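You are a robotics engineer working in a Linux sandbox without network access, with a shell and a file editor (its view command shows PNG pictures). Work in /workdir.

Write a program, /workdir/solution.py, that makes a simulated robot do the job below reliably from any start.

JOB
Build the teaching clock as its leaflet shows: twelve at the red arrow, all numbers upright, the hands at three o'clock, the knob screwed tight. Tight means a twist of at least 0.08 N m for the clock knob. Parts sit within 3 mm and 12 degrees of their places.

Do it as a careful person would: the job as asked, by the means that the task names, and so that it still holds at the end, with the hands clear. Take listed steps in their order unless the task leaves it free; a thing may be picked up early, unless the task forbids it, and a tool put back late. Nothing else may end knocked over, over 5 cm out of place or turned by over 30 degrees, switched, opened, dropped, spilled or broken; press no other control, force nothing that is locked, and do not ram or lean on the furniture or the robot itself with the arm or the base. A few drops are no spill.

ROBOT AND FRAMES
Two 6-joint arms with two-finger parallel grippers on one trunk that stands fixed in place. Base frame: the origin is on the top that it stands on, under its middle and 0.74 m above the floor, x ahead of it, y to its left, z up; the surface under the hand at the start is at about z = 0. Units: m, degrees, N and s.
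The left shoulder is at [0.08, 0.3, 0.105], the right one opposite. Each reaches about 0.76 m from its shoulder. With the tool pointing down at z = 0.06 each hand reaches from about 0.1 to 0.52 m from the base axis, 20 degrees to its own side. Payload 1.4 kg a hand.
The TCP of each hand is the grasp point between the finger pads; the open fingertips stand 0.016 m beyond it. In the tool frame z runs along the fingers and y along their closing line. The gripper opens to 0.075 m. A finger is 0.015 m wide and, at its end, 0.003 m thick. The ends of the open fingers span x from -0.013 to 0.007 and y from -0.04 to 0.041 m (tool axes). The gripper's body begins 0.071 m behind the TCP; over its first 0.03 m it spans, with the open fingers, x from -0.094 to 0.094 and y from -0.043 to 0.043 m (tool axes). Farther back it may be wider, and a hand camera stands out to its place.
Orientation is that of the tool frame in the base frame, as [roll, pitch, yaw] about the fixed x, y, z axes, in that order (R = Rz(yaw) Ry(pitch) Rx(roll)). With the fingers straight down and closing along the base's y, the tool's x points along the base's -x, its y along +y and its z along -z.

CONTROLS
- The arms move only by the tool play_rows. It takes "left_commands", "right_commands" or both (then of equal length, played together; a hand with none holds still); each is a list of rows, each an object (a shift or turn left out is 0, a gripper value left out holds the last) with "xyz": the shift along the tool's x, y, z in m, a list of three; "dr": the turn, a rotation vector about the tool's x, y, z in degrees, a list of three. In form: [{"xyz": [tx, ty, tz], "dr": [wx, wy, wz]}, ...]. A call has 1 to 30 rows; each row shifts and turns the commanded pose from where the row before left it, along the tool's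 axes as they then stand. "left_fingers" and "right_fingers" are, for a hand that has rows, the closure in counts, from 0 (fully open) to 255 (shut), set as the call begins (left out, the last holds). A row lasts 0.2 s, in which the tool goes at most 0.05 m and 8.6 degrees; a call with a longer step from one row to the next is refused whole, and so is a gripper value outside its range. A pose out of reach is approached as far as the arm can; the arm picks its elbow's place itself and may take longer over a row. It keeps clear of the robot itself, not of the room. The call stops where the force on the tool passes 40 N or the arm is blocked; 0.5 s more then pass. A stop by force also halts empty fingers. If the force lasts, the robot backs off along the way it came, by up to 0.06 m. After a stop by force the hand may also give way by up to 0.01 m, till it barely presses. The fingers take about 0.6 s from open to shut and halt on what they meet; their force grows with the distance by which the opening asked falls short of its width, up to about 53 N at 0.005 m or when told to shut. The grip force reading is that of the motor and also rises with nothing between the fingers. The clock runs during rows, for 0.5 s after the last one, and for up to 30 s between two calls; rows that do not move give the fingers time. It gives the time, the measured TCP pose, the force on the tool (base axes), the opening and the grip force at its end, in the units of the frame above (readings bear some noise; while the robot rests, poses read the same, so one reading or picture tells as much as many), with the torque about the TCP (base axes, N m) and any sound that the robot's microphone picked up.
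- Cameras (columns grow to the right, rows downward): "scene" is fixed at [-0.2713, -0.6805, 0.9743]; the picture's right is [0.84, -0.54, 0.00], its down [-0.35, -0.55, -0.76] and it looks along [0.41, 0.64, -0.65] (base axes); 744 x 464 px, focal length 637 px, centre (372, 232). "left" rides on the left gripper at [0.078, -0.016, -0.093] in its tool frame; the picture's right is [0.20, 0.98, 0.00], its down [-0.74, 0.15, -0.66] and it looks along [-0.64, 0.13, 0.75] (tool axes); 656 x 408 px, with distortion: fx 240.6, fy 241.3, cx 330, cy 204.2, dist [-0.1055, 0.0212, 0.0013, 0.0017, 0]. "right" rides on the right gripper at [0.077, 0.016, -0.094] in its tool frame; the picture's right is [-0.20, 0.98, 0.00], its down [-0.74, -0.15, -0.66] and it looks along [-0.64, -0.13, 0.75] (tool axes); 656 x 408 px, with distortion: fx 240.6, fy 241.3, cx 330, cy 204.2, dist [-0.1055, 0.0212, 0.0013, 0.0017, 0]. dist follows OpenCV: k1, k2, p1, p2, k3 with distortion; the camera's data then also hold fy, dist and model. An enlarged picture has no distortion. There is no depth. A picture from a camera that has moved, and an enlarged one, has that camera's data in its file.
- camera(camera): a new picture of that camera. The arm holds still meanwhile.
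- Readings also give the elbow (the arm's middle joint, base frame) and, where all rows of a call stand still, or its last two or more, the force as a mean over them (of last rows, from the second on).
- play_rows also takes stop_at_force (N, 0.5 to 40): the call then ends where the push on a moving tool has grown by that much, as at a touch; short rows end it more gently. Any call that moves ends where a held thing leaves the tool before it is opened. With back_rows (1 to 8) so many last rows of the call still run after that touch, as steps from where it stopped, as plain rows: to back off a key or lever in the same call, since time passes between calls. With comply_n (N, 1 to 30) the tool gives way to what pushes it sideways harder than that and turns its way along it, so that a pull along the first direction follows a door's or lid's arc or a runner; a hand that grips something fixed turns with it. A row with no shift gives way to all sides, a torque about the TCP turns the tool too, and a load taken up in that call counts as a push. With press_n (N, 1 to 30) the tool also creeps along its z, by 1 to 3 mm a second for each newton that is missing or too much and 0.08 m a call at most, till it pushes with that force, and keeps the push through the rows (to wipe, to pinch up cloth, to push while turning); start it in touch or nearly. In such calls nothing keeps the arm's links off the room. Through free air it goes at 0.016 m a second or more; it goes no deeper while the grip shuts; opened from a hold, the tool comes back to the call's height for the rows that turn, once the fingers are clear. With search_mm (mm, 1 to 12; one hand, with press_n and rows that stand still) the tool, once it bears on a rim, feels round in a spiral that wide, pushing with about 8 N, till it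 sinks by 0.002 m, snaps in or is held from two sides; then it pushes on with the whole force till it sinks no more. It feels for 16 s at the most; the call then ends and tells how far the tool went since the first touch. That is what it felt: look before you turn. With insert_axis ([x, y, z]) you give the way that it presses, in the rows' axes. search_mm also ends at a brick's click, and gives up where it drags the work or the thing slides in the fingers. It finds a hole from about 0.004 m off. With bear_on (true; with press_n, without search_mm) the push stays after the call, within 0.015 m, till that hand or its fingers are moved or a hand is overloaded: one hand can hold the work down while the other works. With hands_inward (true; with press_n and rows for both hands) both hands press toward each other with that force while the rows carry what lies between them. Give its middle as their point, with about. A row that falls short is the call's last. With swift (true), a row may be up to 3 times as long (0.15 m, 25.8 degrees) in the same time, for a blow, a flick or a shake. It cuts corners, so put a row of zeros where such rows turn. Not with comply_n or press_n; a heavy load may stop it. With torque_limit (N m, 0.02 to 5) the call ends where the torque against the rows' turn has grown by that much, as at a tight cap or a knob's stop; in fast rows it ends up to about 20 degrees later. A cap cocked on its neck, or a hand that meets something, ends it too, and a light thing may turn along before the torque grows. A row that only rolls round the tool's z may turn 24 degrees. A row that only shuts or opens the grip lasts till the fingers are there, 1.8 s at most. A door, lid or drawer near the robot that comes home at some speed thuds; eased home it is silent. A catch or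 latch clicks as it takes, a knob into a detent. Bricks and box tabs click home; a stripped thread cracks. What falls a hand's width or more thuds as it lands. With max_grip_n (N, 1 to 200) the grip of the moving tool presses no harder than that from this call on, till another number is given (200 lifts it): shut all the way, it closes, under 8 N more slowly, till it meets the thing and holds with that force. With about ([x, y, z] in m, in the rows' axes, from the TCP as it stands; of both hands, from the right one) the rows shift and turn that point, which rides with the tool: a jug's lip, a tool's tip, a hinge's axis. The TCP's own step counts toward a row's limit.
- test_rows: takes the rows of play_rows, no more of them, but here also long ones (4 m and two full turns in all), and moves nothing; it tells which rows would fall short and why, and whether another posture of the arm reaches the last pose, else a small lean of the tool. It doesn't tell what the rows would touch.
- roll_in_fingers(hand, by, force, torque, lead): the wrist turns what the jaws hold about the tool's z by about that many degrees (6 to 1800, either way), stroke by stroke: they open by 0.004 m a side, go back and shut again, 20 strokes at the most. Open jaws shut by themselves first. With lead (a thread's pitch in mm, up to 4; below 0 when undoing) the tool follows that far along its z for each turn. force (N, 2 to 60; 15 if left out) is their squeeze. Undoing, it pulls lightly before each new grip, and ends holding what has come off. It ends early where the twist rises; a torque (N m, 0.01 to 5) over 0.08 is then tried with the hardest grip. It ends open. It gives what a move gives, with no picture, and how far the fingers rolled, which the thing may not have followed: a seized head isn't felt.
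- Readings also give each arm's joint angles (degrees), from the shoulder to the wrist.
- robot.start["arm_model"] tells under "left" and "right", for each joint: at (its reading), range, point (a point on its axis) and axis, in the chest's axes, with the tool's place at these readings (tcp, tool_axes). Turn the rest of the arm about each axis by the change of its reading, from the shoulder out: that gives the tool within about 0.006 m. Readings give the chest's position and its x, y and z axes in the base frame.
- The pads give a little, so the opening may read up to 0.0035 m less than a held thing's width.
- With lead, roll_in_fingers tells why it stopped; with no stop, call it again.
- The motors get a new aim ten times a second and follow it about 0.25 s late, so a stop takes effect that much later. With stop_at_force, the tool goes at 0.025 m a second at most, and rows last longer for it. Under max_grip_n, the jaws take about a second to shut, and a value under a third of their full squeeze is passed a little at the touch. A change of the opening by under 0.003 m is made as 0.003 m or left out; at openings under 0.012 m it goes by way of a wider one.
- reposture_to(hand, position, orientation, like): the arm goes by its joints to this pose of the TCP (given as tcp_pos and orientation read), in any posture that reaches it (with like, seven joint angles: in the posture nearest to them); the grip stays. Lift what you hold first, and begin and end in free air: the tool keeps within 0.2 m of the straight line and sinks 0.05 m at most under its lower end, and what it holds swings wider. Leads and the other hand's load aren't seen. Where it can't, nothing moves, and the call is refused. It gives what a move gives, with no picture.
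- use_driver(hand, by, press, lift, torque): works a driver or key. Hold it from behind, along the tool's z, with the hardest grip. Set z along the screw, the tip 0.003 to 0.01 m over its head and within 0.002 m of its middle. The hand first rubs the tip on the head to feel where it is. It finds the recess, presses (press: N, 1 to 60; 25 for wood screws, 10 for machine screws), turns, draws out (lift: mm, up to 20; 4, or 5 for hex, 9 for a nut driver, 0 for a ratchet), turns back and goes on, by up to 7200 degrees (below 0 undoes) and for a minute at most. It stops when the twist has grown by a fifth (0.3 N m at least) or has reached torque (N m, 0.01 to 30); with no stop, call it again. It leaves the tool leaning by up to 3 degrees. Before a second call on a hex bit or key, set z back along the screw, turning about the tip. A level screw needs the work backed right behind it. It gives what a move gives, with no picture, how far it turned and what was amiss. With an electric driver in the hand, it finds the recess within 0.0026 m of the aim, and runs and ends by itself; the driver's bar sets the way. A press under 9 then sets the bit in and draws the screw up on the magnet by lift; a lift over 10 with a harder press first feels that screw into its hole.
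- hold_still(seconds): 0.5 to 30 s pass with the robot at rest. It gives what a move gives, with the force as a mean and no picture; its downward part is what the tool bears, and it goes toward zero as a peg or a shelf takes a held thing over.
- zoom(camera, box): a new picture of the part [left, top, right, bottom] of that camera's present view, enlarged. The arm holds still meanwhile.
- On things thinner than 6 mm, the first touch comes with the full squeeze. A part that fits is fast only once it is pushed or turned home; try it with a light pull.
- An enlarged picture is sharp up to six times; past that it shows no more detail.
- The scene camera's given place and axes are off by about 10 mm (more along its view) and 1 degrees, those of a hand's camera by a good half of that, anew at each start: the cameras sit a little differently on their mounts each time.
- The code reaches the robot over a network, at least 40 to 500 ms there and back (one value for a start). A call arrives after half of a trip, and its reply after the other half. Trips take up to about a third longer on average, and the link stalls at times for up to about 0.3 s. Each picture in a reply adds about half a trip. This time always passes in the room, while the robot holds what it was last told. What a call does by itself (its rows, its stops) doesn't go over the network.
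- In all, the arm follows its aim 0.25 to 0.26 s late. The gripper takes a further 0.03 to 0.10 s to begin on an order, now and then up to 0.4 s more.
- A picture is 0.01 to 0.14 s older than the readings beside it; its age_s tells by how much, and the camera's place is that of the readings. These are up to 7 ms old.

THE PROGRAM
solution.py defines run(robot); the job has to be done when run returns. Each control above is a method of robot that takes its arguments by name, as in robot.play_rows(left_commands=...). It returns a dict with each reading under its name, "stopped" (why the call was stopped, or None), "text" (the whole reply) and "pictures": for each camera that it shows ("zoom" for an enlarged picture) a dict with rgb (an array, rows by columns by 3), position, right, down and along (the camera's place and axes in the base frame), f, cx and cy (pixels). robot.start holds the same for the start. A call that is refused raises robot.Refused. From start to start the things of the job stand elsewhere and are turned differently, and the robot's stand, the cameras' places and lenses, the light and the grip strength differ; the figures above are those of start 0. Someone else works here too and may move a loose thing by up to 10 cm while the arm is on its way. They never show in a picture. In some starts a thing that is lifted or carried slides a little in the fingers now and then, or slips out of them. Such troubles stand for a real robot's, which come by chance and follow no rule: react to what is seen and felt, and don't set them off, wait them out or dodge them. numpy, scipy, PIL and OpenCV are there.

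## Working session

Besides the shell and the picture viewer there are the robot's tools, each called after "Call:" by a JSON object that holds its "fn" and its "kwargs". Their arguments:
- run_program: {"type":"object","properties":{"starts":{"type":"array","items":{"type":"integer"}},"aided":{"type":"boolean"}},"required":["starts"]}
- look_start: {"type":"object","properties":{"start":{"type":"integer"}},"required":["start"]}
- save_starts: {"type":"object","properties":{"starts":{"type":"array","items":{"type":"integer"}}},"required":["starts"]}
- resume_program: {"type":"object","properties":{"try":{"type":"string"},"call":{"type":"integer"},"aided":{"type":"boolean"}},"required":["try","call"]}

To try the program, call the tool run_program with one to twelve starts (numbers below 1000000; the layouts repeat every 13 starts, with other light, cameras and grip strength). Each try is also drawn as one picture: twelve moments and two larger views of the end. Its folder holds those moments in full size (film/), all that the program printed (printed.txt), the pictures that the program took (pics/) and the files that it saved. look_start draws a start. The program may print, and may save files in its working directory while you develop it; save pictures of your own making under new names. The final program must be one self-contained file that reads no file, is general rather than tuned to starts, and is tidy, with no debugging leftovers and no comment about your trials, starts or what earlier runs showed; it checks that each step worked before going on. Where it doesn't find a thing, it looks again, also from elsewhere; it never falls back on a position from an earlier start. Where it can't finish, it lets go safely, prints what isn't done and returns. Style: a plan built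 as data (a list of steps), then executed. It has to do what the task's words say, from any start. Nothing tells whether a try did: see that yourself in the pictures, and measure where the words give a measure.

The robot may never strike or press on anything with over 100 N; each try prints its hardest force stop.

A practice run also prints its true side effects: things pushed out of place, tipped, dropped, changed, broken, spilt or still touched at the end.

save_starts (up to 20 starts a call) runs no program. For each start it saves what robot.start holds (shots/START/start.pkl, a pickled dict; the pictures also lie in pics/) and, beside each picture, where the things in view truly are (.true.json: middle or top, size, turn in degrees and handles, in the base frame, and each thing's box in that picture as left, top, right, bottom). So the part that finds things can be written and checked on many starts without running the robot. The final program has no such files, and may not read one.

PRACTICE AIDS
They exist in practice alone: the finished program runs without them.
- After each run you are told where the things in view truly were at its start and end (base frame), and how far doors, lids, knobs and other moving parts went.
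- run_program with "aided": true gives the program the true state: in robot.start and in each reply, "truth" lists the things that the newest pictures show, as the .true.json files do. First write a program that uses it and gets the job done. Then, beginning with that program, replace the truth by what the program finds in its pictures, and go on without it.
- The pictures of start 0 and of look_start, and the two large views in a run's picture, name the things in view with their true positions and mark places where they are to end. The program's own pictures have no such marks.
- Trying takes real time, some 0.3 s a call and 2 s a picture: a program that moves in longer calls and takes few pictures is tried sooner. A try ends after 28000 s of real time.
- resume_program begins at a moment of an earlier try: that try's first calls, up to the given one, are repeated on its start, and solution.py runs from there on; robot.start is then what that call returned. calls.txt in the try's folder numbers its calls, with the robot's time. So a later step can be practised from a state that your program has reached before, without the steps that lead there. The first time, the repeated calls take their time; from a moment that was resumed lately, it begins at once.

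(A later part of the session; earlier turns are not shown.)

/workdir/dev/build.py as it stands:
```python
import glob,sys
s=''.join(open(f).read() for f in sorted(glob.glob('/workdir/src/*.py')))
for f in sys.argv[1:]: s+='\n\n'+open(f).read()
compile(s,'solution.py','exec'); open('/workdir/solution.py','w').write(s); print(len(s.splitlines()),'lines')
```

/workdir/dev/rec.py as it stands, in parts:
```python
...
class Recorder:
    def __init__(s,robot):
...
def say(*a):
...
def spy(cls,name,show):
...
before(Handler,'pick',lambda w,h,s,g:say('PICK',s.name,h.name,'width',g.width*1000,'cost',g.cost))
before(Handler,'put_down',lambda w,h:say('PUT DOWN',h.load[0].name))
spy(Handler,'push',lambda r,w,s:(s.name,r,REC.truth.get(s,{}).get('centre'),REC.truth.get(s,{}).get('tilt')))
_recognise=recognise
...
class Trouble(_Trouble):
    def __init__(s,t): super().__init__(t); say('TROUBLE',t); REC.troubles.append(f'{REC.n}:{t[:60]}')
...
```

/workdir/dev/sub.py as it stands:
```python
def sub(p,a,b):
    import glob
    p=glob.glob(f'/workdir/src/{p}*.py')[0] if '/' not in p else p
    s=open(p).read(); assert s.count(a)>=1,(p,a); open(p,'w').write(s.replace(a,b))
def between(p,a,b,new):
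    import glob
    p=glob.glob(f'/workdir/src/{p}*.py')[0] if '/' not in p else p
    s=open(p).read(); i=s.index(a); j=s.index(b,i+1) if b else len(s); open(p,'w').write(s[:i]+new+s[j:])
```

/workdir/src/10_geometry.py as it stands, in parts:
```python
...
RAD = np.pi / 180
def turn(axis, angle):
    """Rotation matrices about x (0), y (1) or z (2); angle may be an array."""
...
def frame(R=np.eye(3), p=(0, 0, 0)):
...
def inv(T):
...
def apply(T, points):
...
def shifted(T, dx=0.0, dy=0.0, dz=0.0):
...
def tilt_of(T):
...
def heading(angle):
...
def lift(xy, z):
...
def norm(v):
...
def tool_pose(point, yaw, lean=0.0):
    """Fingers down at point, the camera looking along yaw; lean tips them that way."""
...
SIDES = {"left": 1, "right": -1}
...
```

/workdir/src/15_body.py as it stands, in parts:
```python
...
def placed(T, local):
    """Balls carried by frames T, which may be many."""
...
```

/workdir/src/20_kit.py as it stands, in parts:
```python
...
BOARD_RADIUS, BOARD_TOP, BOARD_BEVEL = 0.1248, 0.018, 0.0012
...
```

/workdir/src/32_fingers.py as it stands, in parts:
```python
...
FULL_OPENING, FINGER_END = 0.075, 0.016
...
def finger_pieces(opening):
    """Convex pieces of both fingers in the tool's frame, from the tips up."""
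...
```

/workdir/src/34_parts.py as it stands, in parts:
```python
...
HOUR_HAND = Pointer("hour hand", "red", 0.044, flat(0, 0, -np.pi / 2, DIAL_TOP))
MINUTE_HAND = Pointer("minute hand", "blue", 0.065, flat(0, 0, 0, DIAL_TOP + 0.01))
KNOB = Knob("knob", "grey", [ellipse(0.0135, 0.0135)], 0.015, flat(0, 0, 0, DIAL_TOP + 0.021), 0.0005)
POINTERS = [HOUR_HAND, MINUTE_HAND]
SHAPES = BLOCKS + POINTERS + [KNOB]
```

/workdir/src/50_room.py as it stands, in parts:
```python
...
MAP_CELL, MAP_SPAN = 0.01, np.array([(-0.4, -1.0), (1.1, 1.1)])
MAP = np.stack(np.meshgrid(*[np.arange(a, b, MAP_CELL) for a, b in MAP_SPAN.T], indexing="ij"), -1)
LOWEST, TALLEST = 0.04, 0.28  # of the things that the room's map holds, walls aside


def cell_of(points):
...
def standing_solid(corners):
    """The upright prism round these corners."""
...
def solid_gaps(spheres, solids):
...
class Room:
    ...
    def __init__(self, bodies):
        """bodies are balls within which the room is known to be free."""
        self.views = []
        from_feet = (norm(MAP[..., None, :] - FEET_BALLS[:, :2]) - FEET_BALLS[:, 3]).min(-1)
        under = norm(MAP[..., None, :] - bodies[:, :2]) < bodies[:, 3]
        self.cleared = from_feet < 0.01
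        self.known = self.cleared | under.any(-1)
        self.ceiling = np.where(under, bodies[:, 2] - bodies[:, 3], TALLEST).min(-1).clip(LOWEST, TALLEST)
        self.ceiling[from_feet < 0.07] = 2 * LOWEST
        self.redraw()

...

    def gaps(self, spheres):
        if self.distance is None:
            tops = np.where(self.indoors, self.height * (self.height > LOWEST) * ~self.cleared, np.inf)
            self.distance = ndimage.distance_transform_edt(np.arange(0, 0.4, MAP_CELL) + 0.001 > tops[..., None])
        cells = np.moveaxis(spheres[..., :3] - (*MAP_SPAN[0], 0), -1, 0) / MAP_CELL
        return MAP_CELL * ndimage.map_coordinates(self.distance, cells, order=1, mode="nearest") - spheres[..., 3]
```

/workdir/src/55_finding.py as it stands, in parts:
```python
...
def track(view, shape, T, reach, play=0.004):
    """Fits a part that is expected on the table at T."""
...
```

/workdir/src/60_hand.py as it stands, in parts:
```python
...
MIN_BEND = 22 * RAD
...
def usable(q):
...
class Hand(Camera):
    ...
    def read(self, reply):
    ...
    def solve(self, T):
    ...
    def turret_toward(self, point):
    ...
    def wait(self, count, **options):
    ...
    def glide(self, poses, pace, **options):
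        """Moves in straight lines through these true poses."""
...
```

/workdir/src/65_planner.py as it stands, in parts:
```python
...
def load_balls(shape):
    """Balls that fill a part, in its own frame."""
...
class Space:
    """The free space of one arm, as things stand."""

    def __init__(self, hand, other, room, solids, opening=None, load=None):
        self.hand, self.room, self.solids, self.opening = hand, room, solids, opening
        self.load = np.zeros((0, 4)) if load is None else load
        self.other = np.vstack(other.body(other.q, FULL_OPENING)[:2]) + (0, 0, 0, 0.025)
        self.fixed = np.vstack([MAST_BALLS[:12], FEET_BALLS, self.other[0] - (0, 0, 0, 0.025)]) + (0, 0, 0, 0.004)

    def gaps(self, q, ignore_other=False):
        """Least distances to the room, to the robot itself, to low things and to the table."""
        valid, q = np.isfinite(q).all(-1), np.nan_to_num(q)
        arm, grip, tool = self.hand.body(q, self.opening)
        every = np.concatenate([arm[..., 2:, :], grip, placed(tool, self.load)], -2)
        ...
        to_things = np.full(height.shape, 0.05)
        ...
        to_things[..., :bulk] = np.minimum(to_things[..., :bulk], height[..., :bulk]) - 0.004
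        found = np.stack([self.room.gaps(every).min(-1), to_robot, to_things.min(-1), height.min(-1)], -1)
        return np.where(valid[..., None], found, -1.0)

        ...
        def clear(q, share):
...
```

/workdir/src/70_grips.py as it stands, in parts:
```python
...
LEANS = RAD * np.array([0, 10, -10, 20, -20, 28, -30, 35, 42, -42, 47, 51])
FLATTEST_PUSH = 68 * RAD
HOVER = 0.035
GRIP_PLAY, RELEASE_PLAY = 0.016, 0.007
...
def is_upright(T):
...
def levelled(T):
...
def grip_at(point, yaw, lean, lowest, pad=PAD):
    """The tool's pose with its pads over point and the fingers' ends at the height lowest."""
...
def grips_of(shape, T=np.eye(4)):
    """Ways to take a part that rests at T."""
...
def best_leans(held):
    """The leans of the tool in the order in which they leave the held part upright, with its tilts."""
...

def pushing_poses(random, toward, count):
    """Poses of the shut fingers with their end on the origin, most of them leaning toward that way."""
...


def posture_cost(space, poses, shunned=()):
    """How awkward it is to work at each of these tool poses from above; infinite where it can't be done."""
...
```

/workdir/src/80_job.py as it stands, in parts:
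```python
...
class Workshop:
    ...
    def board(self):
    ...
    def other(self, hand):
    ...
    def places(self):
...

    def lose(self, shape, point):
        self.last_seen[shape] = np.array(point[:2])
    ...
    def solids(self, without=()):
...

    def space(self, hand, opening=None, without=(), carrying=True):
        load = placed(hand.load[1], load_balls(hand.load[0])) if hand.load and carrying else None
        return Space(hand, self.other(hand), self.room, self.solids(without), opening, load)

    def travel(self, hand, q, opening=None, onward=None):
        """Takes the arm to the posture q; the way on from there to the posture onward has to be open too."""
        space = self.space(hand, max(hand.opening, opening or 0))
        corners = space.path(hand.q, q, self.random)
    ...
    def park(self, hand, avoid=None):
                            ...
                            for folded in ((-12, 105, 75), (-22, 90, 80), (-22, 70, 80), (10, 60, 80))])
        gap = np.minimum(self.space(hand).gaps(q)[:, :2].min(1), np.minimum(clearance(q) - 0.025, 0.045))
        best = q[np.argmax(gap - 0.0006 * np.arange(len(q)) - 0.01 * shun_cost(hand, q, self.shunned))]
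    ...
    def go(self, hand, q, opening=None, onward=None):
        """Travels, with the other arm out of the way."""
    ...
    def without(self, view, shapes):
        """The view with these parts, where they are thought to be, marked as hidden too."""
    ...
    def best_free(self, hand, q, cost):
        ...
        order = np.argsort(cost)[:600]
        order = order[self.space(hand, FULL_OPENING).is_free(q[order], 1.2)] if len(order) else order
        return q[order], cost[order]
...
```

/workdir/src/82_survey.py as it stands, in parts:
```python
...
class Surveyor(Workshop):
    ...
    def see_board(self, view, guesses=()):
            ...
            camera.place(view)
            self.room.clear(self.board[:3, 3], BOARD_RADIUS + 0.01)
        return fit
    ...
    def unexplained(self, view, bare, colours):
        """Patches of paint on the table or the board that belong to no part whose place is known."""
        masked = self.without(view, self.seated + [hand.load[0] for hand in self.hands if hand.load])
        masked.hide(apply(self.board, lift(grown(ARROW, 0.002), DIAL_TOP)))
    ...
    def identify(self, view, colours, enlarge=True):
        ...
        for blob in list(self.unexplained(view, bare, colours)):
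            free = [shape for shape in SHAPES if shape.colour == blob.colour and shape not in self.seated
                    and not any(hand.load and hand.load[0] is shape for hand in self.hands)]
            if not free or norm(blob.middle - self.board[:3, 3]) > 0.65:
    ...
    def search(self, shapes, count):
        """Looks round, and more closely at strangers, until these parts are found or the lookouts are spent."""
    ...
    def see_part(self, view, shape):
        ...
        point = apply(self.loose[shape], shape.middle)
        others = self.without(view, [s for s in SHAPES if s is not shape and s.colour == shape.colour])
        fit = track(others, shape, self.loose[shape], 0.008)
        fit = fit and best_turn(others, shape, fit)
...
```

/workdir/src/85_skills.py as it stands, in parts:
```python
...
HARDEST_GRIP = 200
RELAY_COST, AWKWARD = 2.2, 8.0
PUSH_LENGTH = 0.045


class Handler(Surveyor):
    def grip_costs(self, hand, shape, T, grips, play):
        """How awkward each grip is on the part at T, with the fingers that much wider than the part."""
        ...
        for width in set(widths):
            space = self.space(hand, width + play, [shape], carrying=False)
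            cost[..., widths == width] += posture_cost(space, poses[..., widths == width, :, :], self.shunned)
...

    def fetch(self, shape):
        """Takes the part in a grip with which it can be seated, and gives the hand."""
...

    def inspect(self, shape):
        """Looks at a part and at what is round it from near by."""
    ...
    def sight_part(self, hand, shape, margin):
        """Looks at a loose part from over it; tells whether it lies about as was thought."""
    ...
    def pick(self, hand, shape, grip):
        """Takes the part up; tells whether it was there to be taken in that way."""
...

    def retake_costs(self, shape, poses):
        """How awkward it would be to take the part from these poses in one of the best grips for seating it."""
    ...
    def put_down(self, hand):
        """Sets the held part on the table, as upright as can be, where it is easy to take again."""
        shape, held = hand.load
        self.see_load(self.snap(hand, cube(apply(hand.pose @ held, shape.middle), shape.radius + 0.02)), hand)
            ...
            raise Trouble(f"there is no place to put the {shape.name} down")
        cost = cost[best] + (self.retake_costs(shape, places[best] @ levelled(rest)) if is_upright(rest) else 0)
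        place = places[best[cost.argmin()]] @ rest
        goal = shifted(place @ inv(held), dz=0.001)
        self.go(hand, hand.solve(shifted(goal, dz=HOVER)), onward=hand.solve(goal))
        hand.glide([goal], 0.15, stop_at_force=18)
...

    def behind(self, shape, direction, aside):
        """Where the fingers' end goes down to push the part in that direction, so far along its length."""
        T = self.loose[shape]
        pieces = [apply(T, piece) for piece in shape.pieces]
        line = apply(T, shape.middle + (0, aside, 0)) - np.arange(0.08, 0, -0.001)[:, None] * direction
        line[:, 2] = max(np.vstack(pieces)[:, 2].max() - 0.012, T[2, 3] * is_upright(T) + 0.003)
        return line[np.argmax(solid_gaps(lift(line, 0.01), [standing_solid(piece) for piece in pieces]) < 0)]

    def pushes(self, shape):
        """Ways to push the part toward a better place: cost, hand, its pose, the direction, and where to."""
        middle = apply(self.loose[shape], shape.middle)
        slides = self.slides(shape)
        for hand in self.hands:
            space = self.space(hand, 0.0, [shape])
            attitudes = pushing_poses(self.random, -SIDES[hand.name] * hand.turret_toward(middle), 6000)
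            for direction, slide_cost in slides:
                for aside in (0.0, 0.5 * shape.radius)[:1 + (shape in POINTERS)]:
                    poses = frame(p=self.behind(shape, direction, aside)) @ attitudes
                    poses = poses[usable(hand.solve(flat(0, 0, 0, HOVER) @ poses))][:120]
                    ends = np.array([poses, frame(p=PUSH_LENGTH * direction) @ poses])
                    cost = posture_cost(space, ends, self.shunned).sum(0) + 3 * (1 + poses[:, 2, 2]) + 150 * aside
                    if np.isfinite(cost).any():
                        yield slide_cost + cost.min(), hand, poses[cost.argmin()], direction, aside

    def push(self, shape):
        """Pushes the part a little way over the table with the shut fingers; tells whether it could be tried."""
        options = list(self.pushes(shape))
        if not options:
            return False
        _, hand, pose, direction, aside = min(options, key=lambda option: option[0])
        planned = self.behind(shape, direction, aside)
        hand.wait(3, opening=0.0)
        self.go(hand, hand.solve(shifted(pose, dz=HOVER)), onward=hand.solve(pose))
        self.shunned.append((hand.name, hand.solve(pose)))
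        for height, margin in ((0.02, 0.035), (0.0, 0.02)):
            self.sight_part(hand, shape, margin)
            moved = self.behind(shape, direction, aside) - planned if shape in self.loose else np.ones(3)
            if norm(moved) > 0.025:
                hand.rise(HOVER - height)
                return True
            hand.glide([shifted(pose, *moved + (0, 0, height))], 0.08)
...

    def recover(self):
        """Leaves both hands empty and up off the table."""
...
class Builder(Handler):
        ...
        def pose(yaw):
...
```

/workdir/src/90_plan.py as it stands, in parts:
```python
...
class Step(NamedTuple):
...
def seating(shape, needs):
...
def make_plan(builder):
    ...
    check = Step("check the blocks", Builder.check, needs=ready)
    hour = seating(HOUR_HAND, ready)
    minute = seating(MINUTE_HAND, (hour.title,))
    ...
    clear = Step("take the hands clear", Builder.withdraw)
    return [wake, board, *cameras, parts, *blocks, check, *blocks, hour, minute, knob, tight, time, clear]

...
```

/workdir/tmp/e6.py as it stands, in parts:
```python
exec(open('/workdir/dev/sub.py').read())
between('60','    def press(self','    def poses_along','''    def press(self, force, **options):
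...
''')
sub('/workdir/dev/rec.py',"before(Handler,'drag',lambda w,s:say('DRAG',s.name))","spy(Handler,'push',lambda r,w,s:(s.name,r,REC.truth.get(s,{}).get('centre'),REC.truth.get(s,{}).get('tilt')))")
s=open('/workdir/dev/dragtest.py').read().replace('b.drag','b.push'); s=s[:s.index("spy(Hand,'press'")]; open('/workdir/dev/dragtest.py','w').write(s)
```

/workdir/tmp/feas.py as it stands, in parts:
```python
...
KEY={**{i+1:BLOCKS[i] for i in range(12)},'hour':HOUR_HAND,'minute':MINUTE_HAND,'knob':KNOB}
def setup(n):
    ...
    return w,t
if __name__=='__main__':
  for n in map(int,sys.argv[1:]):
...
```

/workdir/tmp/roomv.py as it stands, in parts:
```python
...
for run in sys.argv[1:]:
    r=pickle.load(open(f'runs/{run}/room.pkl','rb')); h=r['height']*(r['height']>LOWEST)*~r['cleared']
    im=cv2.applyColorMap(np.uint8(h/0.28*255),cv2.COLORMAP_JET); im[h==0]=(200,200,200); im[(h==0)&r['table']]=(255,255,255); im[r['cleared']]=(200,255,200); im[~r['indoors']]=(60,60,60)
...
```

View /workdir/tmp/a.png

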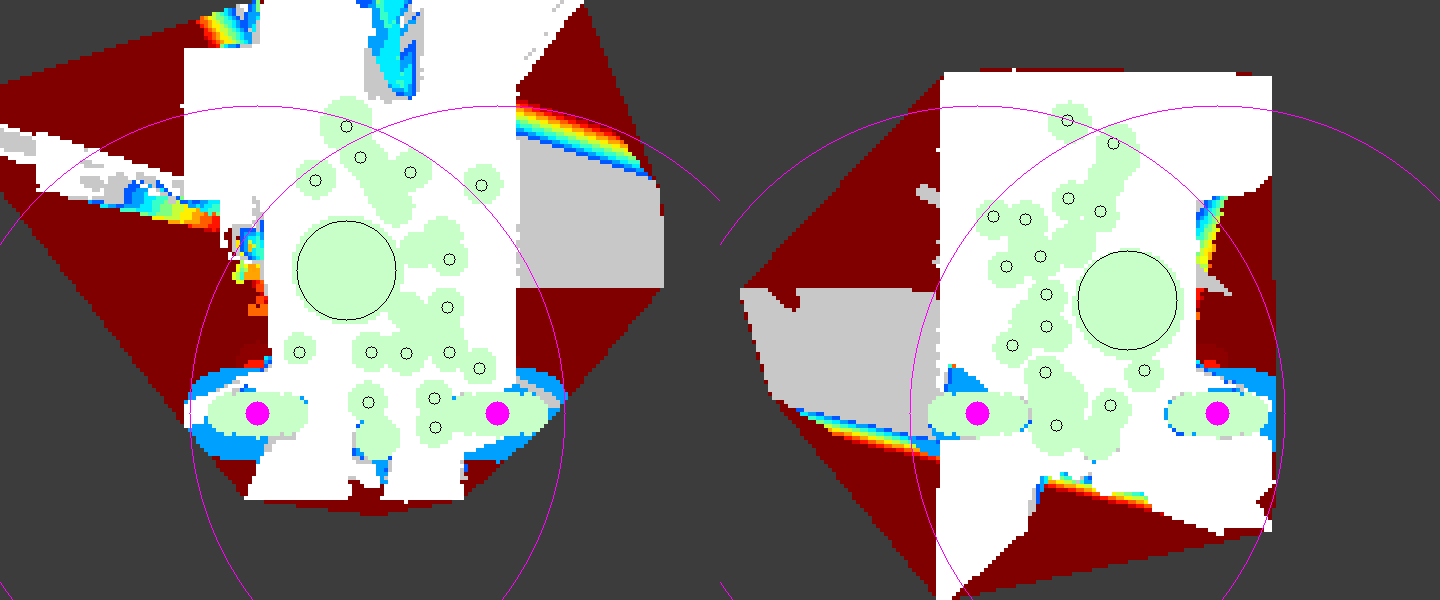

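```bash
cd /workdir; grep -h -o '{"name": "[a-z ]*leaflet[^}]*}' shots/*/pics/*.true.json | sort -u | head -20; sed -n 104,216p runs/033_start22/trace.txt | grep -v "recognise\|look " | cut -c1-170
```

```text
{"name": "teaching clock leaflet", "centre": [0.374, 0.376, 0.133], "size": [0.42, 0.193, 0.265], "yaw": 3.0, "tilt": 0, "foot_top_z": [0.0, 0.265], "box": [298, -16, 679, 427]}
{"name": "teaching clock leaflet", "centre": [0.374, 0.376, 0.133], "size": [0.42, 0.193, 0.265], "yaw": 3.0, "tilt": 0, "foot_top_z": [0.0, 0.265], "box": [441, 48, 680, 279]}
{"name": "teaching clock leaflet", "centre": [0.374, 0.376, 0.133], "size": [0.42, 0.193, 0.265], "yaw": 3.0, "tilt": 0, "foot_top_z": [0.0, 0.265]}
{"name": "teaching clock leaflet", "centre": [0.59, 0.057, 0.133], "size": [0.42, 0.193, 0.265], "yaw": -133.0, "tilt": 0, "foot_top_z": [0.0, 0.265], "box": [-12, 48, 287, 426]}
{"name": "teaching clock leaflet", "centre": [0.59, 0.057, 0.133], "size": [0.42, 0.193, 0.265], "yaw": -133.0, "tilt": 0, "foot_top_z": [0.0, 0.265], "box": [-12, 50, 285, 426]}
{"name": "teaching clock leaflet", "centre": [0.59, 0.057, 0.133], "size": [0.42, 0.193, 0.265], "yaw": -133.0, "tilt": 0, "foot_top_z": [0.0, 0.265], "box": [410, 38, 679, 425]}
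{"name": "teaching clock leaflet", "centre": [0.59, 0.057, 0.133], "size": [0.42, 0.193, 0.265], "yaw": -133.0, "tilt": 0, "foot_top_z": [0.0, 0.265], "box": [411, 39, 679, 425]}
{"name": "teaching clock leaflet", "centre": [0.59, 0.057, 0.133], "size": [0.42, 0.193, 0.265], "yaw": -133.0, "tilt": 0, "foot_top_z": [0.0, 0.265], "box": [426, 63, 581, 257]}
{"name": "teaching clock leaflet", "centre": [0.59, 0.057, 0.133], "size": [0.42, 0.193, 0.265], "yaw": -133.0, "tilt": 0, "foot_top_z": [0.0, 0.265], "box": [434, 41, 590, 241]}
[84] sight_seat [ 0.3  0.3 -1.1  0.1 -0.2  0.1] F [0.1 0.  0.2]
[86] glide left miss [-0.   0.2 -1.3] [-0. -0.  0.] F [-2.   2.  -1.2]
[87] see_board left sup 1.0 255 surprise 0.28 board [334.  -76.1  -5.9]
[87] see_seated block 1 [-0.3 -0.8 -1.1 -0.3 -0.2 -0.6]
[87] STEP put the block 2 in its place clock 150.0 cpu 14.38
[88] follow left 3 q [ 19.  58.  37.  26.  95. 101.] miss [-0.7 -0.2 -0.1]
[90] note block 2 err [-7.7 -5.3 -1.6] yaw -1 tilt 1 0
[92] follow left 3 q [ 27.  78.  26.   7.  82. -89.] miss [0.4 0.7 1.4]
[93] note block 2 err [-5.5 -7.7 -1.7] yaw -6 tilt 0 0
[94] glide left miss [ 1.3 -0.3  2.2] [-0.4 -0.3  0. ] F [-5.1  2.3  1.1]
[95] see_part block 2 LOST
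[96] glide left miss [-2.5  3.5 -6.3] [0.4 1.1 0.2] F [ 1.9 -1.1 -2.5]
[96] push block 2 True [0.736, -0.039, 0.013] 0
[97] follow left 2 q [  27.   48.   56.   20.   87. -103.] miss [-0.2  1.1 -8.1]
[101] note block 2 err [-6.9 -3.6 -1.7] yaw -1 tilt 0 0
[101] identify left missing [] strangers []
[103] follow left 2 q [ 29.  82.  19.   7.  92. -87.] miss [ 3.2 -1.1  9.6]
[104] follow left 2 q [ 29.  82.  20.   7.  93. -87.] miss [ 1.2  0.  -2.1]
[105] see_part block 2 LOST
[106] glide left miss [-0.1  1.6 -3.1] [0.3 0.4 0.2] F [-3.1  3.3  1.9]
[106] push block 2 True [0.736, -0.039, 0.013] 0
[107] follow left 3 q [ 26.  47.  45.  41. 101. 106.] miss [ 0.5 -1.6  4.1]
[109] note block 2 err [-6.2 -1.8 -3.2] yaw -2 tilt 0 0
[109] identify left missing [] strangers []
[111] follow left 2 q [ 26.  77.  28.   5. 107.  93.] miss [-1.4 -1.2  0.3]
[112] note block 2 err [-5.  -5.8  1.1] yaw -1 tilt 1 0
[113] glide left miss [ 0.5 -1.   4.1] [-0.3 -0.5 -0.2] F [-7.1  4.5  0.2]
[114] note block 2 err [-3.  -7.  -2.5] yaw -2 tilt 1 0
[115] glide left miss [ 4.  -1.7 10.4] [-1.1 -1.9  0.1] F [ 3.  -1.9 -0.2]
[116] glide left miss [ 5.5 -0.6 11.6] [-1.6 -2.2  0.2] F [ 6.3 -3.1  0.9]
[117] glide left miss [-0.2 -0.  -6.1] [0.7 0.9 0. ] F [ 4.5 -1.9 -1. ]
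[118] note block 2 err [-9.2 -3.2 -0.9] yaw -2 tilt 0 0
[118] push block 2 True [0.739, -0.044, 0.013] 0
[121] follow left 4 q [ 27.  77.  28.   5.  83. -86.] miss [ 0.4  0.3 -1.2]
[122] note block 2 err [-6.4 -2.  -1.1] yaw -9 tilt 0 0
[123] glide left miss [ 1.1  0.4 -0.8] [0.1 0.1 0.2] F [-7.   4.5  0. ]
[126] see_part block 2 LOST
[127] glide left miss [-0.1  0.1 -3.9] [0.3 0.3 0.1] F [ 2.7 -1.  -2.6]
[127] push block 2 True [0.739, -0.044, 0.013] 0
[128] follow left 3 q [10. 51. 40. 43. 71. 87.] miss [0.  0.7 1. ]
[130] note block 2 err [-8.1 -5.3 -2.4] yaw -2 tilt 0 0
[130] identify left missing [] strangers []
[132] follow left 2 q [ 26.  78.  26.   8. 103.  95.] miss [-0.1  0.   1. ]
[133] note block 2 err [-1.8 -2.5 -0.3] yaw -2 tilt 1 0
[134] glide left miss [-1.1  0.7 -4. ] [0.2 0.7 0.2] F [ 2.7 -1.3 -2.9]
[136] note block 2 err [ 2.1 -4.6 -0.7] yaw -1 tilt 1 0
[137] TEXT left hand out of reach, approached as far as the arm can: row 4 (row 4: the arm is stretched; short by 0.004 m and 0.0 degrees)
[137] glide left miss [-3.9  1.8  7.3] [0.3 0.3 0.1] F [-0.2  0.3 -2.4]
[138] glide left miss [ 3.9 -1.2 10.4] [-1.3 -1.9  0.4] F [ 7.  -3.6  0.1]
[139] glide left miss [-0.3 -0.6 -1.7] [ 0.2  0.2 -0.2] F [-10.3   5.2  -0.1]
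[140] note block 2 err [-9.  -4.1 -2.1] yaw -3 tilt 0 0
[140] push block 2 True [0.735, -0.05, 0.013] 0
[142] follow left 2 q [ 26.  76.  30.   5. 102.  90.] miss [ 0.7 -1.   5.5]
[144] note block 2 err [-6.3 -5.1 -3.2] yaw -1 tilt 0 0
[145] glide left miss [ 0.5 -0.1  0.4] [-0.2 -0.1  0.1] F [-6.7  3.7  0.5]
[146] note block 2 err [-4.1 -4.8 -2.3] yaw -1 tilt 1 0
[147] glide left miss [ 3.4 -0.8 10.3] [-1.1 -1.9  0.2] F [ 8.7 -4.2  0.1]
[148] glide left miss [ 4.2  0.1 11.2] [-1.4 -2.2  0.5] F [ 7.6 -2.4  1.4]
[149] glide left miss [-2.  -1.1 -7.4] [ 0.7  1.1 -0.2] F [-2.3  1.  -2.7]
[150] note block 2 err [-8.2 -3.1 -1.8] yaw -2 tilt 0 0
[150] push block 2 True [0.709, -0.06, 0.013] 0
[153] follow left 4 q [ 29.  73.  33.   7.  78. -85.] miss [-0.1 -0.3 -0.4]
[154] note block 2 err [-6.9 -3.  -1.6] yaw -7 tilt 0 0
[155] glide left miss [-1.5 -0.1 -0.9] [ 0.4  0.6 -0.1] F [ 0.  -0.4  0.4]
[156] see_part block 2 LOST
[157] glide left miss [-0.8  0.4 -2.7] [0.1 0.3 0. ] F [-12.2   6.6  -0.1]
[157] push block 2 True [0.709, -0.06, 0.013] 0
[158] follow left 3 q [19. 49. 49. 25. 76. 70.] miss [-0.3 -0.5 -3.5]
[160] note block 2 err [-7.1 -2.8 -2. ] yaw -2 tilt 0 0
[160] identify left missing [] strangers []
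[162] follow left 2 q [26. 76. 30.  6. 89. 87.] miss [-1.2  0.8 -1.1]
[163] note block 2 err [-4.4 -1.9 -2.8] yaw -1 tilt 0 0
[164] glide left miss [-0.5 -0.6  0.2] [ 0.2 -0.1 -0.3] F [ 0.8 -0.8  0.6]
[165] note block 2 err [-3.9 -2.1 -2.7] yaw -1 tilt 1 0
[166] glide left miss [ 1.2 -1.7  8.7] [-0.7 -1.4 -0.3] F [-3.7  0.8  3.2]
[167] glide left miss [ 2.7 -3.2 10.4] [-1.5 -2.   0.1] F [ 8.3 -4.6  0.8]
[168] glide left miss [ 0.1  0.5 -6.1] [0.5 1.1 0. ] F [-2.9  0.8 -1.7]
[169] note block 2 err [-7.4 -1.2 -1.9] yaw -2 tilt 0 0
[169] push block 2 True [0.684, -0.034, 0.013] 0
[171] follow left 4 q [ 29.  60.  60.  -9.  81. -76.] miss [-1.7  1.7  0.1]
[172] see_part block 2 LOST
[173] glide left miss [-0.9  1.5 -3.8] [0.2 0.3 0.1] F [ 6.  -2.8 -2.5]
[173] push block 2 True [0.684, -0.034, 0.013] 0
[174] follow left 3 q [ 18.  51.  41.  50.  65. 108.] miss [ 1.1 -0.8 -0.5]
[176] note block 2 err [-7.3 -2.7 -2.5] yaw -1 tilt 0 0
[176] identify left missing [] strangers []
[178] follow left 2 q [ 28.  64.  45.   8. 102.  72.] miss [-0.5  0.4 -1.8]
[179] note block 2 err [-7.3 -1.9 -2.4] yaw -1 tilt 0 0
[180] glide left miss [-0.7 -1.  -0.3] [-0.2  0.4  0.3] F [ 1.3 -1.   0.7]
[181] note block 2 err [-7.9 -2.4 -1.8] yaw -3 tilt 0 0
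[182] glide left miss [ 2.4 -2.8  6.4] [-0.7 -0.8  0.1] F [-6.5  3.5  1.7]
[183] glide left miss [ 4.1 -2.5  8.8] [-1.5 -1.4  0. ] F [ 4.4 -2.9  0.2]
[184] glide left miss [-1.8  1.1 -4.6] [0.8 0.9 0. ] F [-0.2 -0.1 -1.4]
[185] note block 2 err [-7.2 -0.9 -1.7] yaw -1 tilt 0 0
[185] push block 2 True [0.65, -0.016, 0.013] 0
```

```bash
cd /workdir; cp -r src tmp/src_033; cat > tmp/ed.py <<'E'
exec(open('/workdir/dev/sub.py').read())
# ---- room
sub('50','''LOWEST, TALLEST = 0.04, 0.28  # of the things that the room's map holds, walls aside
''','''LOWEST, TALLEST = 0.04, 0.28  # of the things that the room's map holds, walls aside
LEAFLET_SLOPE = 2.0
''')
sub('50','''        self.views = []
        from_feet''','''        self.views = []
        self.focus = None  # the place of the board, which the leaflet faces
        from_feet''')
between('50','    def gaps(self, spheres):','','''    def leaning(self, tops):
        """The heights if all tall things round the board lean back from it as the leaflet does."""
        if self.focus is None:
            return tops
        x, y = np.moveaxis(self.focus - MAP, -1, 0)
        limit = np.full(tops.shape, TALLEST)
        for inward in [heading(np.arctan2(y, x) + aside * RAD) for aside in (-30, 0, 30)]:
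            for depth in np.arange(12, 0, -1) * MAP_CELL:
                near = (tops[cell_of(MAP + depth * inward)] == 0) & (limit > LEAFLET_SLOPE * depth)
                limit[near] = LEAFLET_SLOPE * depth
        return np.where((tops > TALLEST / 2) & (np.hypot(x, y) < 0.5), np.minimum(tops, limit), tops)

    def gaps(self, spheres, leaning=False):
        if self.distance is None:
            tops, levels = self.height * (self.height > LOWEST) * ~self.cleared, np.arange(0, 0.4, MAP_CELL) + 0.001
            self.distance = [ndimage.distance_transform_edt(levels > np.where(self.indoors, heights, np.inf)[..., None])
                             for heights in (tops, self.leaning(tops))]
        cells = np.moveaxis(spheres[..., :3] - (*MAP_SPAN[0], 0), -1, 0) / MAP_CELL
        return MAP_CELL * ndimage.map_coordinates(self.distance[leaning], cells, order=1, mode="nearest") - spheres[..., 3]
''')
sub('82','''            self.room.clear(self.board[:3, 3], BOARD_RADIUS + 0.01)''','''            self.room.focus = self.board[:2, 3]
            self.room.clear(self.board[:3, 3], BOARD_RADIUS + 0.01)''')
sub('65','''        found = np.stack([self.room.gaps(every).min(-1), to_robot,''','''        to_room = np.minimum(self.room.gaps(every[..., :8, :], leaning=True).min(-1), self.room.gaps(every[..., 8:, :]).min(-1))
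        found = np.stack([to_room, to_robot,''')
# ---- grips
between('70','def pushing_poses','def posture_cost','''def rake_grips(grips):
    """Which of these grips on a clock hand leave its blade standing out beyond the fingers."""
    blades = np.array([grip.pose[1, :3] for grip in grips])
    return (blades[:, 2] > 0.6) & (blades[:, 0] < 0) & (abs(blades[:, 1]) < 0.05)


def pushing_poses(random, toward, load, count):
    """Poses of the tool, most of them leaning toward that way, with the fingers' or the rake's end on the origin."""
    lean = FLATTEST_PUSH * random.uniform(0, 1, count) ** 0.7
    poses = tool_pose(np.zeros(3), toward + 0.5 * random.normal(size=count) ** 3, lean)
    poses = poses @ frame(turn(2, random.uniform(-np.pi, np.pi, count)))
    corners = np.vstack(finger_pieces(0.0)[:2])
    end, rest = corners[corners[:, 2] > 0], corners[corners[:, 2] < 0]
    if load:
        rake, held = load
        end, rest = (apply(held, rake.corners[part]) for part in (rake.corners[:, 1] > 0.02, rake.corners[:, 1] < 0.02))
    end, rest = (points @ np.swapaxes(poses[:, :3, :3], 1, 2) for points in (end, rest))
    poses[:, :3, 3] = -lift(end[..., :2].mean(1), end[..., 2].min(1))
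    return poses[rest[..., 2].min(1) > end[..., 2].min(1) + (0.001 if load else 0.005)]


''')
sub('70','FLATTEST_PUSH = 68 * RAD','FLATTEST_PUSH = 78 * RAD')
sub('80','''    def space(self, hand, opening=None, without=(), carrying=True):
        load = placed(hand.load[1], load_balls(hand.load[0])) if hand.load and carrying else None
        return Space(hand, self.other(hand), self.room, self.solids(without), opening, load)
''','''    def space(self, hand, opening=None, without=(), load=None):
        spheres = placed(load[1], load_balls(load[0])) if load else np.zeros((0, 4))
        return Space(hand, self.other(hand), self.room, self.solids(without), opening, spheres)
''')
sub('65','''    def __init__(self, hand, other, room, solids, opening=None, load=None):
        self.hand, self.room, self.solids, self.opening = hand, room, solids, opening
        self.load = np.zeros((0, 4)) if load is None else load
''','''    def __init__(self, hand, other, room, solids, opening, load):
        self.hand, self.room, self.solids, self.opening, self.load = hand, room, solids, opening, load
''')
sub('80','space = self.space(hand, max(hand.opening, opening or 0))','space = self.space(hand, max(hand.opening, opening or 0), load=hand.load)')
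sub('80','self.space(hand).gaps(q)','self.space(hand, load=hand.load).gaps(q)')
sub('80','self.space(hand, FULL_OPENING).is_free','self.space(hand, FULL_OPENING, load=hand.load).is_free')
sub('85',', carrying=False)',')')
sub('82','''        others = self.without(view, [s for s in SHAPES if s is not shape and s.colour == shape.colour])
        fit = track(others''','''        others = self.without(view, self.loads() + [s for s in SHAPES if s is not shape and s.colour == shape.colour])
        fit = track(others''')
sub('82','self.without(view, self.seated + [hand.load[0] for hand in self.hands if hand.load])','self.without(view, self.seated + self.loads())')
sub('82','''if shape.colour == blob.colour and shape not in self.seated
                    and not any(hand.load and hand.load[0] is shape for hand in self.hands)]''','''if shape.colour == blob.colour and shape not in self.seated + self.loads()]''')
sub('80','''    def lose(self''','''    def loads(self):
        return [hand.load[0] for hand in self.hands if hand.load]

    def lose(self''')
# ---- skills
sub('85','''RELAY_COST, AWKWARD = 2.2, 8.0''','''RELAY_COST, RAKE_COST, AWKWARD = 2.2, 4.0, 8.0''')
between('85','    def fetch(self','    def inspect','''    def is_awkward(self, shape):
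        """Finds the part, and tells whether it lies where it is hard to grip."""
        self.search([shape], 7)
        if shape not in self.loose:
            raise Trouble(f"the {shape.name} is not found")
        T = levelled(self.loose[shape])
        grips = grips_of(shape, T)
        return not grips or all(self.grip_costs(hand, shape, T, grips, GRIP_PLAY).min() + len(self.shunned) > AWKWARD
                                for hand in self.hands)

    def bring_near(self, shape, rakes=POINTERS):
        """Moves a part that is hard to grip to a better place, with the fingers or with one of the rakes."""
        for number in range(10):
            if shape in self.seated or not self.is_awkward(shape):
                return
            if number == 0:
                self.inspect(shape)
                continue
            slides = self.slides(shape)
            tools = [(rake, inv(grip_at(np.zeros(2), np.pi / 2, RAKE_LEAN, 0.001)))
                     for rake in rakes if rake is not shape and rake in self.loose and not self.is_awkward(rake)]
            options = [(stroke.cost + RAKE_COST * bool(tool), hand, tool, stroke) for hand in self.hands
                       for tool in [None, *tools] for stroke in self.strokes(hand, shape, slides, tool)]
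            if not options:
                return
            _, hand, tool, stroke = min(options, key=lambda option: option[0])
            if tool:
                self.rake(hand, shape, tool[0])
            else:
                self.push(hand, shape, stroke)

    def rake(self, hand, shape, rake):
        """Takes a clock hand by its hub, draws the part nearer with its blade, and puts it down again."""
        self.fetch(rake, lambda taker, _, grips: np.where(rake_grips(grips) & (taker is hand), 0, np.inf))
        for _ in range(6):
            strokes = self.is_awkward(shape) and list(self.strokes(hand, shape, self.slides(shape), hand.load))
            if not strokes:
                break
            self.push(hand, shape, min(strokes, key=lambda stroke: stroke.cost))
        self.put_down(hand)

    def fetch(self, shape, use_costs=None):
        """Takes the part in a grip that suits its use, which is to be seated unless told; gives the hand."""
        relayed = False
        for _ in range(10):
            self.bring_near(shape, [] if use_costs else POINTERS)
            if shape not in self.loose:
                continue
            T = levelled(self.loose[shape])
            grips = grips_of(shape, T)
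            choices = [(hand, grip) for hand in self.hands for grip in grips]
            take = use = np.full(max(len(choices), 1), np.inf)
            if grips:
                take = np.concatenate([self.grip_costs(hand, shape, T, grips, GRIP_PLAY) for hand in self.hands])
            if grips and is_upright(T):
                use = np.concatenate([(use_costs or self.seat_costs)(hand, shape, grips) for hand in self.hands])
            if np.isinf(take.min()):
                raise Trouble(f"the {shape.name} is out of reach")
            if (take + use).min() < take.min() + use.min() + (20 if relayed else RELAY_COST + 4 * bool(use_costs)):
                hand, grip = choices[(take + use).argmin()]
                if self.pick(hand, shape, grip):
                    return hand
            else:
                tilts = np.array([best_leans(inv(grip.pose))[1][0] for _, grip in choices])
                hand, grip = choices[(take + 12 * tilts).argmin()]
                if self.pick(hand, shape, grip):
                    self.put_down(hand, use_costs)
                    relayed = True
        raise Trouble(f"the {shape.name} can't be taken")

''')
between('85','    def retake_costs','        shape, held = hand.load','''    def retake_costs(self, shape, poses, use_costs):
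        """How awkward it would be to take the part from these poses in one of the best grips for its use."""
        grips = grips_of(shape)
        cost = np.full(len(poses), 30.0)
        for hand in self.hands:
            use = use_costs(hand, shape, grips)
            for k in np.argsort(use)[:3]:
                space = self.space(hand, grips[k].width + GRIP_PLAY)
                cost = np.minimum(cost, use[k] + posture_cost(space, poses @ grips[k].pose))
        return cost

    def put_down(self, hand, use_costs=None):
        """Sets the held part on the table, as upright as can be, where it is easy to take again."""
''')
sub('85','''        cost = cost[best] + (self.retake_costs(shape, places[best] @ levelled(rest)) if is_upright(rest) else 0)
''','''        cost = cost[best]
        if is_upright(rest):
            cost += self.retake_costs(shape, places[best] @ levelled(rest), use_costs or self.seat_costs)
''')
between('85','    def behind(self','    def recover','''    def behind(self, shape, direction, aside):
        """Where the pusher's end goes down to push the part in that direction, so far along its length."""
        T = self.loose[shape]
        pieces = [apply(T, piece) for piece in shape.pieces]
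        line = apply(T, shape.middle + (0, aside, 0)) - np.arange(0.08, 0, -0.001)[:, None] * direction
        line[:, 2] = max(np.vstack(pieces)[:, 2].max() - 0.014, T[2, 3] * is_upright(T) + 0.003)
        return line[np.argmax(solid_gaps(lift(line, PUSH_GAP), [standing_solid(piece) for piece in pieces]) < 0)]

    def strokes(self, hand, shape, slides, load):
        """The best ways for the hand, shut or with that rake, to push the part along each of the slides."""
        held, opening = ([load[0]], np.ptp(load[0].corners[:, 0])) if load else ([], 0.0)
        spaces = [self.space(hand, opening, held + pushed, load) for pushed in ([], [shape])]
        toward = -SIDES[hand.name] * hand.turret_toward(self.loose[shape][:3, 3])
        attitudes = pushing_poses(self.random, toward, load, 6000)
        for direction, slide_cost in sorted(slides, key=lambda slide: slide[1]):
            for aside in (0.0, 0.5 * shape.radius)[:1 + (shape in POINTERS)]:
                poses = frame(p=self.behind(shape, direction, aside)) @ attitudes
                q = hand.solve(poses)
                poses = poses[usable(q) & (q[:, 2] > MIN_BEND + 6 * RAD)][:150]
                cost = posture_cost(spaces[0], poses, self.shunned) + 3 * (1 + poses[:, 2, 2]) + 150 * aside
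                poses, cost = poses[np.isfinite(cost)], cost[np.isfinite(cost)]
                cost += posture_cost(spaces[1], frame(p=PUSH_LENGTH * direction) @ poses, self.shunned)
                if np.isfinite(cost).any():
                    yield Stroke(slide_cost + cost.min(), poses[cost.argmin()], direction, aside)

    def push(self, hand, shape, stroke):
        """Pushes the part a little way over the table, and looks where it has got to."""
        before, planned = self.loose[shape], self.behind(shape, stroke.direction, stroke.aside)
        hand.wait(3, opening=0.0)
        self.go(hand, hand.solve(shifted(stroke.pose, dz=HOVER)), onward=hand.solve(stroke.pose))
        self.shunned.append((hand.name, hand.solve(stroke.pose)))
        self.sight_part(hand, shape, 0.035)
        self.loose.setdefault(shape, before)
        start = shifted(stroke.pose, *self.behind(shape, stroke.direction, stroke.aside) - planned)
        if norm((start - stroke.pose)[:3, 3]) > 0.025:
            return
        hand.glide([shifted(start, dz=0.02), start], 0.1)
        hand.glide([shifted(start, *PUSH_LENGTH * stroke.direction)], 0.1)
        hand.glide([shifted(start, *(PUSH_LENGTH - 0.008) * stroke.direction + (0, 0, up)) for up in (0.004, HOVER)], 0.2)
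        self.loose[shape] = shifted(self.loose[shape], *(PUSH_LENGTH - PUSH_GAP + 0.004) * stroke.direction)
        self.shunned.clear()
        self.sight_part(hand, shape, 0.05)

''')
sub('85','''PUSH_LENGTH = 0.045
''','''PUSH_LENGTH, PUSH_GAP = 0.05, 0.014
RAKE_LEAN = 42 * RAD


class Stroke(NamedTuple):
    cost: float
    pose: np.ndarray  # of the tool, behind the part
    direction: np.ndarray
    aside: float  # how far along the part's length it is pushed
''')
sub('90','''    hour = seating(HOUR_HAND, ready)''','''    gather = [Step(f"bring the {shape.name} within reach", Builder.bring_near, (shape,), ready)
              for shape in (MINUTE_HAND, KNOB)]
    hour = seating(HOUR_HAND, ready)''')
sub('90','*blocks, hour, minute','*blocks, *gather, hour, minute')
sub('/workdir/dev/rec.py',"before(Handler,'put_down',lambda w,h:","before(Handler,'put_down',lambda w,h,*a:")
sub('/workdir/dev/rec.py',"spy(Handler,'push',lambda r,w,s:(s.name,r,","before(Handler,'push',lambda w,h,s,k:say('PUSH',s.name,h.name,h.load and h.load[0].name,k.cost,k.direction*100,k.aside,np.round(h.solve(k.pose)/RAD)))\nspy(Handler,'push',lambda r,w,h,s,k:(s.name,")
E
python tmp/ed.py; python dev/build.py dev/rec.py
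cat > tmp/feas2.py <<'E'
exec(open('/workdir/tmp/feas.py').read().split("if __name__")[0])
def real_room(w,run):
    r=pickle.load(open(f'runs/{run}/room.pkl','rb')); w.room.height=r['height']; w.room.cleared=r['cleared']; w.room.table=r['table']; w.room.seen=r['height']==0; w.room.focus=w.board[:2,3]; w.room.distance=None
for n,k in ((3,'hour'),(4,3),(4,6),(4,'minute'),(22,2),(22,9),(0,7)):
    w,t=setup(n); real_room(w,f'033_start{n}'); t0=time.time(); s=KEY[k]
    for a in SHAPES[:min(SHAPES.index(s),12)]: w.loose.pop(a,None)
    T=w.loose[s]; print(n,k,'take',[w.grip_costs(h,s,T,grips_of(s,T),GRIP_PLAY).min().round(1) for h in w.hands])
    sl=w.slides(s)
    for h in w.hands:
      for rake in [None]+[r for r in POINTERS if r is not s]:
        load=rake and (rake,inv(grip_at(np.zeros(2),np.pi/2,RAKE_LEAN,0.001)))
        o=list(w.strokes(h,s,sl,load))
        if o:
            c,T,d,a=min(o,key=lambda o:o[0]); print('   ',h.name,rake and rake.name,len(o),round(c,1),'lean',round(180-tilt_of(T)/RAD),np.round(h.solve(T)/RAD),'dir',d[:2],a,'gaps',w.space(h,0.0256 if rake else 0,[],load).gaps(h.solve(T),True)*1000)
    print('   ',round(time.time()-t0,1),'s')
print(rake_grips(grips_of(HOUR_HAND)).nonzero())
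E
python tmp/feas2.py
```

```text
2920 lines
3 hour take [np.float64(inf), np.float64(inf)]
    left None 20 2.6 lean 13 [-24. -18. 147.  62.  95. -56.] dir [-0.259  0.966] 0.0 gaps [69.38  15.269  5.755  2.456]
    left minute hand 15 5.3 lean 3 [-52. -44. 146.  75.  91.  88.] dir [-0.259  0.966] 0.0 gaps [71.743  4.074  2.813  3.287]
    4.0 s
4 3 take [np.float64(6.7), np.float64(inf)]
    left None 19 6.4 lean 41 [ 25.  52.  66.  25. 108. -82.] dir [-0.259  0.966] 0.0 gaps [49.35  79.545  3.353 10.288]
    left hour hand 19 4.6 lean 39 [ 17.  48.  66.  29. 103.  98.] dir [-0.866  0.5  ] 0.0 gaps [39.939 81.719  5.056  8.425]
    left minute hand 19 4.5 lean 35 [15. 48. 62. 36. 90. 82.] dir [-0.866  0.5  ] 0.0 gaps [36.068 81.815  4.951  8.443]
    right None 10 7.6 lean 62 [ 34.  69.  48.   2.  71. -91.] dir [-0.5    0.866] 0.0 gaps [63.843 69.595  4.474 10.539]
    right hour hand 17 5.9 lean 61 [ 37.  68.  48.   4.  89. -89.] dir [-0.866  0.5  ] 0.0 gaps [61.72  70.435  4.707  7.673]
    right minute hand 18 5.6 lean 62 [ 35.  63.  57.  -2.  88. -98.] dir [-0.866  0.5  ] 0.0 gaps [69.316 73.738  4.547  6.156]
    7.0 s
4 6 take [np.float64(inf), np.float64(inf)]
    left None 6 8.8 lean 58 [ 29.  64.  58.   1.  99. -93.] dir [-0.259  0.966] 0.0 gaps [44.371 73.256  4.107  9.812]
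    left hour hand 10 7.1 lean 55 [21. 60. 58.  7. 90. 95.] dir [-0.707  0.707] 0.0 gaps [39.039 75.513  6.036  6.593]
    left minute hand 10 6.9 lean 54 [ 22.  57.  60.   8.  92. -89.] dir [-0.966  0.259] 0.0 gaps [42.053 77.078  5.045  6.33 ]
    right None 5 8.5 lean 62 [ 28.  66.  56.  -3.  87. -91.] dir [-0.5    0.866] 0.0 gaps [73.475 71.84   5.123 10.1  ]
    right hour hand 10 7.3 lean 62 [ 27.  64.  57.  -3.  87. -90.] dir [-0.866  0.5  ] 0.0 gaps [76.254 73.091  5.777  7.742]
    right minute hand 10 7.2 lean 59 [ 26.  61.  57.   3.  89. -98.] dir [-0.866  0.5  ] 0.0 gaps [77.436 74.748  5.764  5.914]
    3.8 s
4 minute take [np.float64(inf), np.float64(inf)]
    left hour hand 5 15.5 lean 64 [ 15.  68.  52.  -4.  87. -88.] dir [-0.866 -0.5  ] 0.019610010198875472 gaps [22.292 70.211  6.078 -0.926]
    0.8 s
22 2 take [np.float64(inf), np.float64(inf)]
    left None 3 11.3 lean 68 [22. 79. 32.  1. 94. 81.] dir [-0.707 -0.707] 0.0 gaps [40.024 61.804  4.038 10.466]
    left hour hand 8 8.7 lean 69 [ 28.  73.  46.  -7.  96. -88.] dir [-0.866 -0.5  ] 0.0 gaps [49.032 66.901  5.914  6.712]
    left minute hand 11 8.3 lean 66 [ 26.  68.  52.  -5.  95. -92.] dir [-0.866 -0.5  ] 0.0 gaps [53.409 70.51   6.054  6.477]
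    right None 4 13.6 lean 64 [ 22.  64.  62. -10.  91. -91.] dir [-0.259  0.966] 0.0 gaps [20.638 72.999  3.778  9.823]
    right hour hand 11 10.0 lean 65 [ 23.  66.  56.  -7. 101. 106.] dir [-0.866 -0.5  ] 0.0 gaps [20.218 71.447  5.127  4.936]
    right minute hand 11 9.2 lean 70 [ 26.  64.  64. -17. 106. 106.] dir [-0.866 -0.5  ] 0.0 gaps [27.765 73.111  4.122  5.677]
    5.1 s
22 9 take [np.float64(inf), np.float64(inf)]
    left hour hand 5 11.9 lean 71 [ 16.  77.  39.  -6.  88. -91.] dir [-0.866 -0.5  ] 0.0 gaps [38.347 63.432  4.671  6.722]
    left minute hand 9 10.4 lean 72 [ 16.  77.  39.  -8.  89. -92.] dir [-1.  0.] 0.0 gaps [38.334 63.484  6.459  7.033]
    1.2 s
0 7 take [np.float64(5.8), np.float64(5.4)]
    left None 3 7.8 lean 35 [-24.   7. 138.  69.  81.  24.] dir [-0. -1.] 0.0 gaps [24.146 10.6    8.452 10.931]
    right None 5 6.0 lean 39 [69. 42. 82. 28. 62. 66.] dir [0.259 0.966] 0.0 gaps [21.296 25.088  8.579 10.377]
    right hour hand 5 4.9 lean 37 [ 77.  33.  88.  29.  67. -76.] dir [0.707 0.707] 0.0 gaps [19.44  14.086  4.963  9.385]
    right minute hand 6 5.0 lean 37 [ 84.  26.  99.  18.  90. -83.] dir [0.866 0.5  ] 0.0 gaps [20.829 11.378  4.19   8.181]
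    1.4 s
(array([32, 34, 35]),)
```

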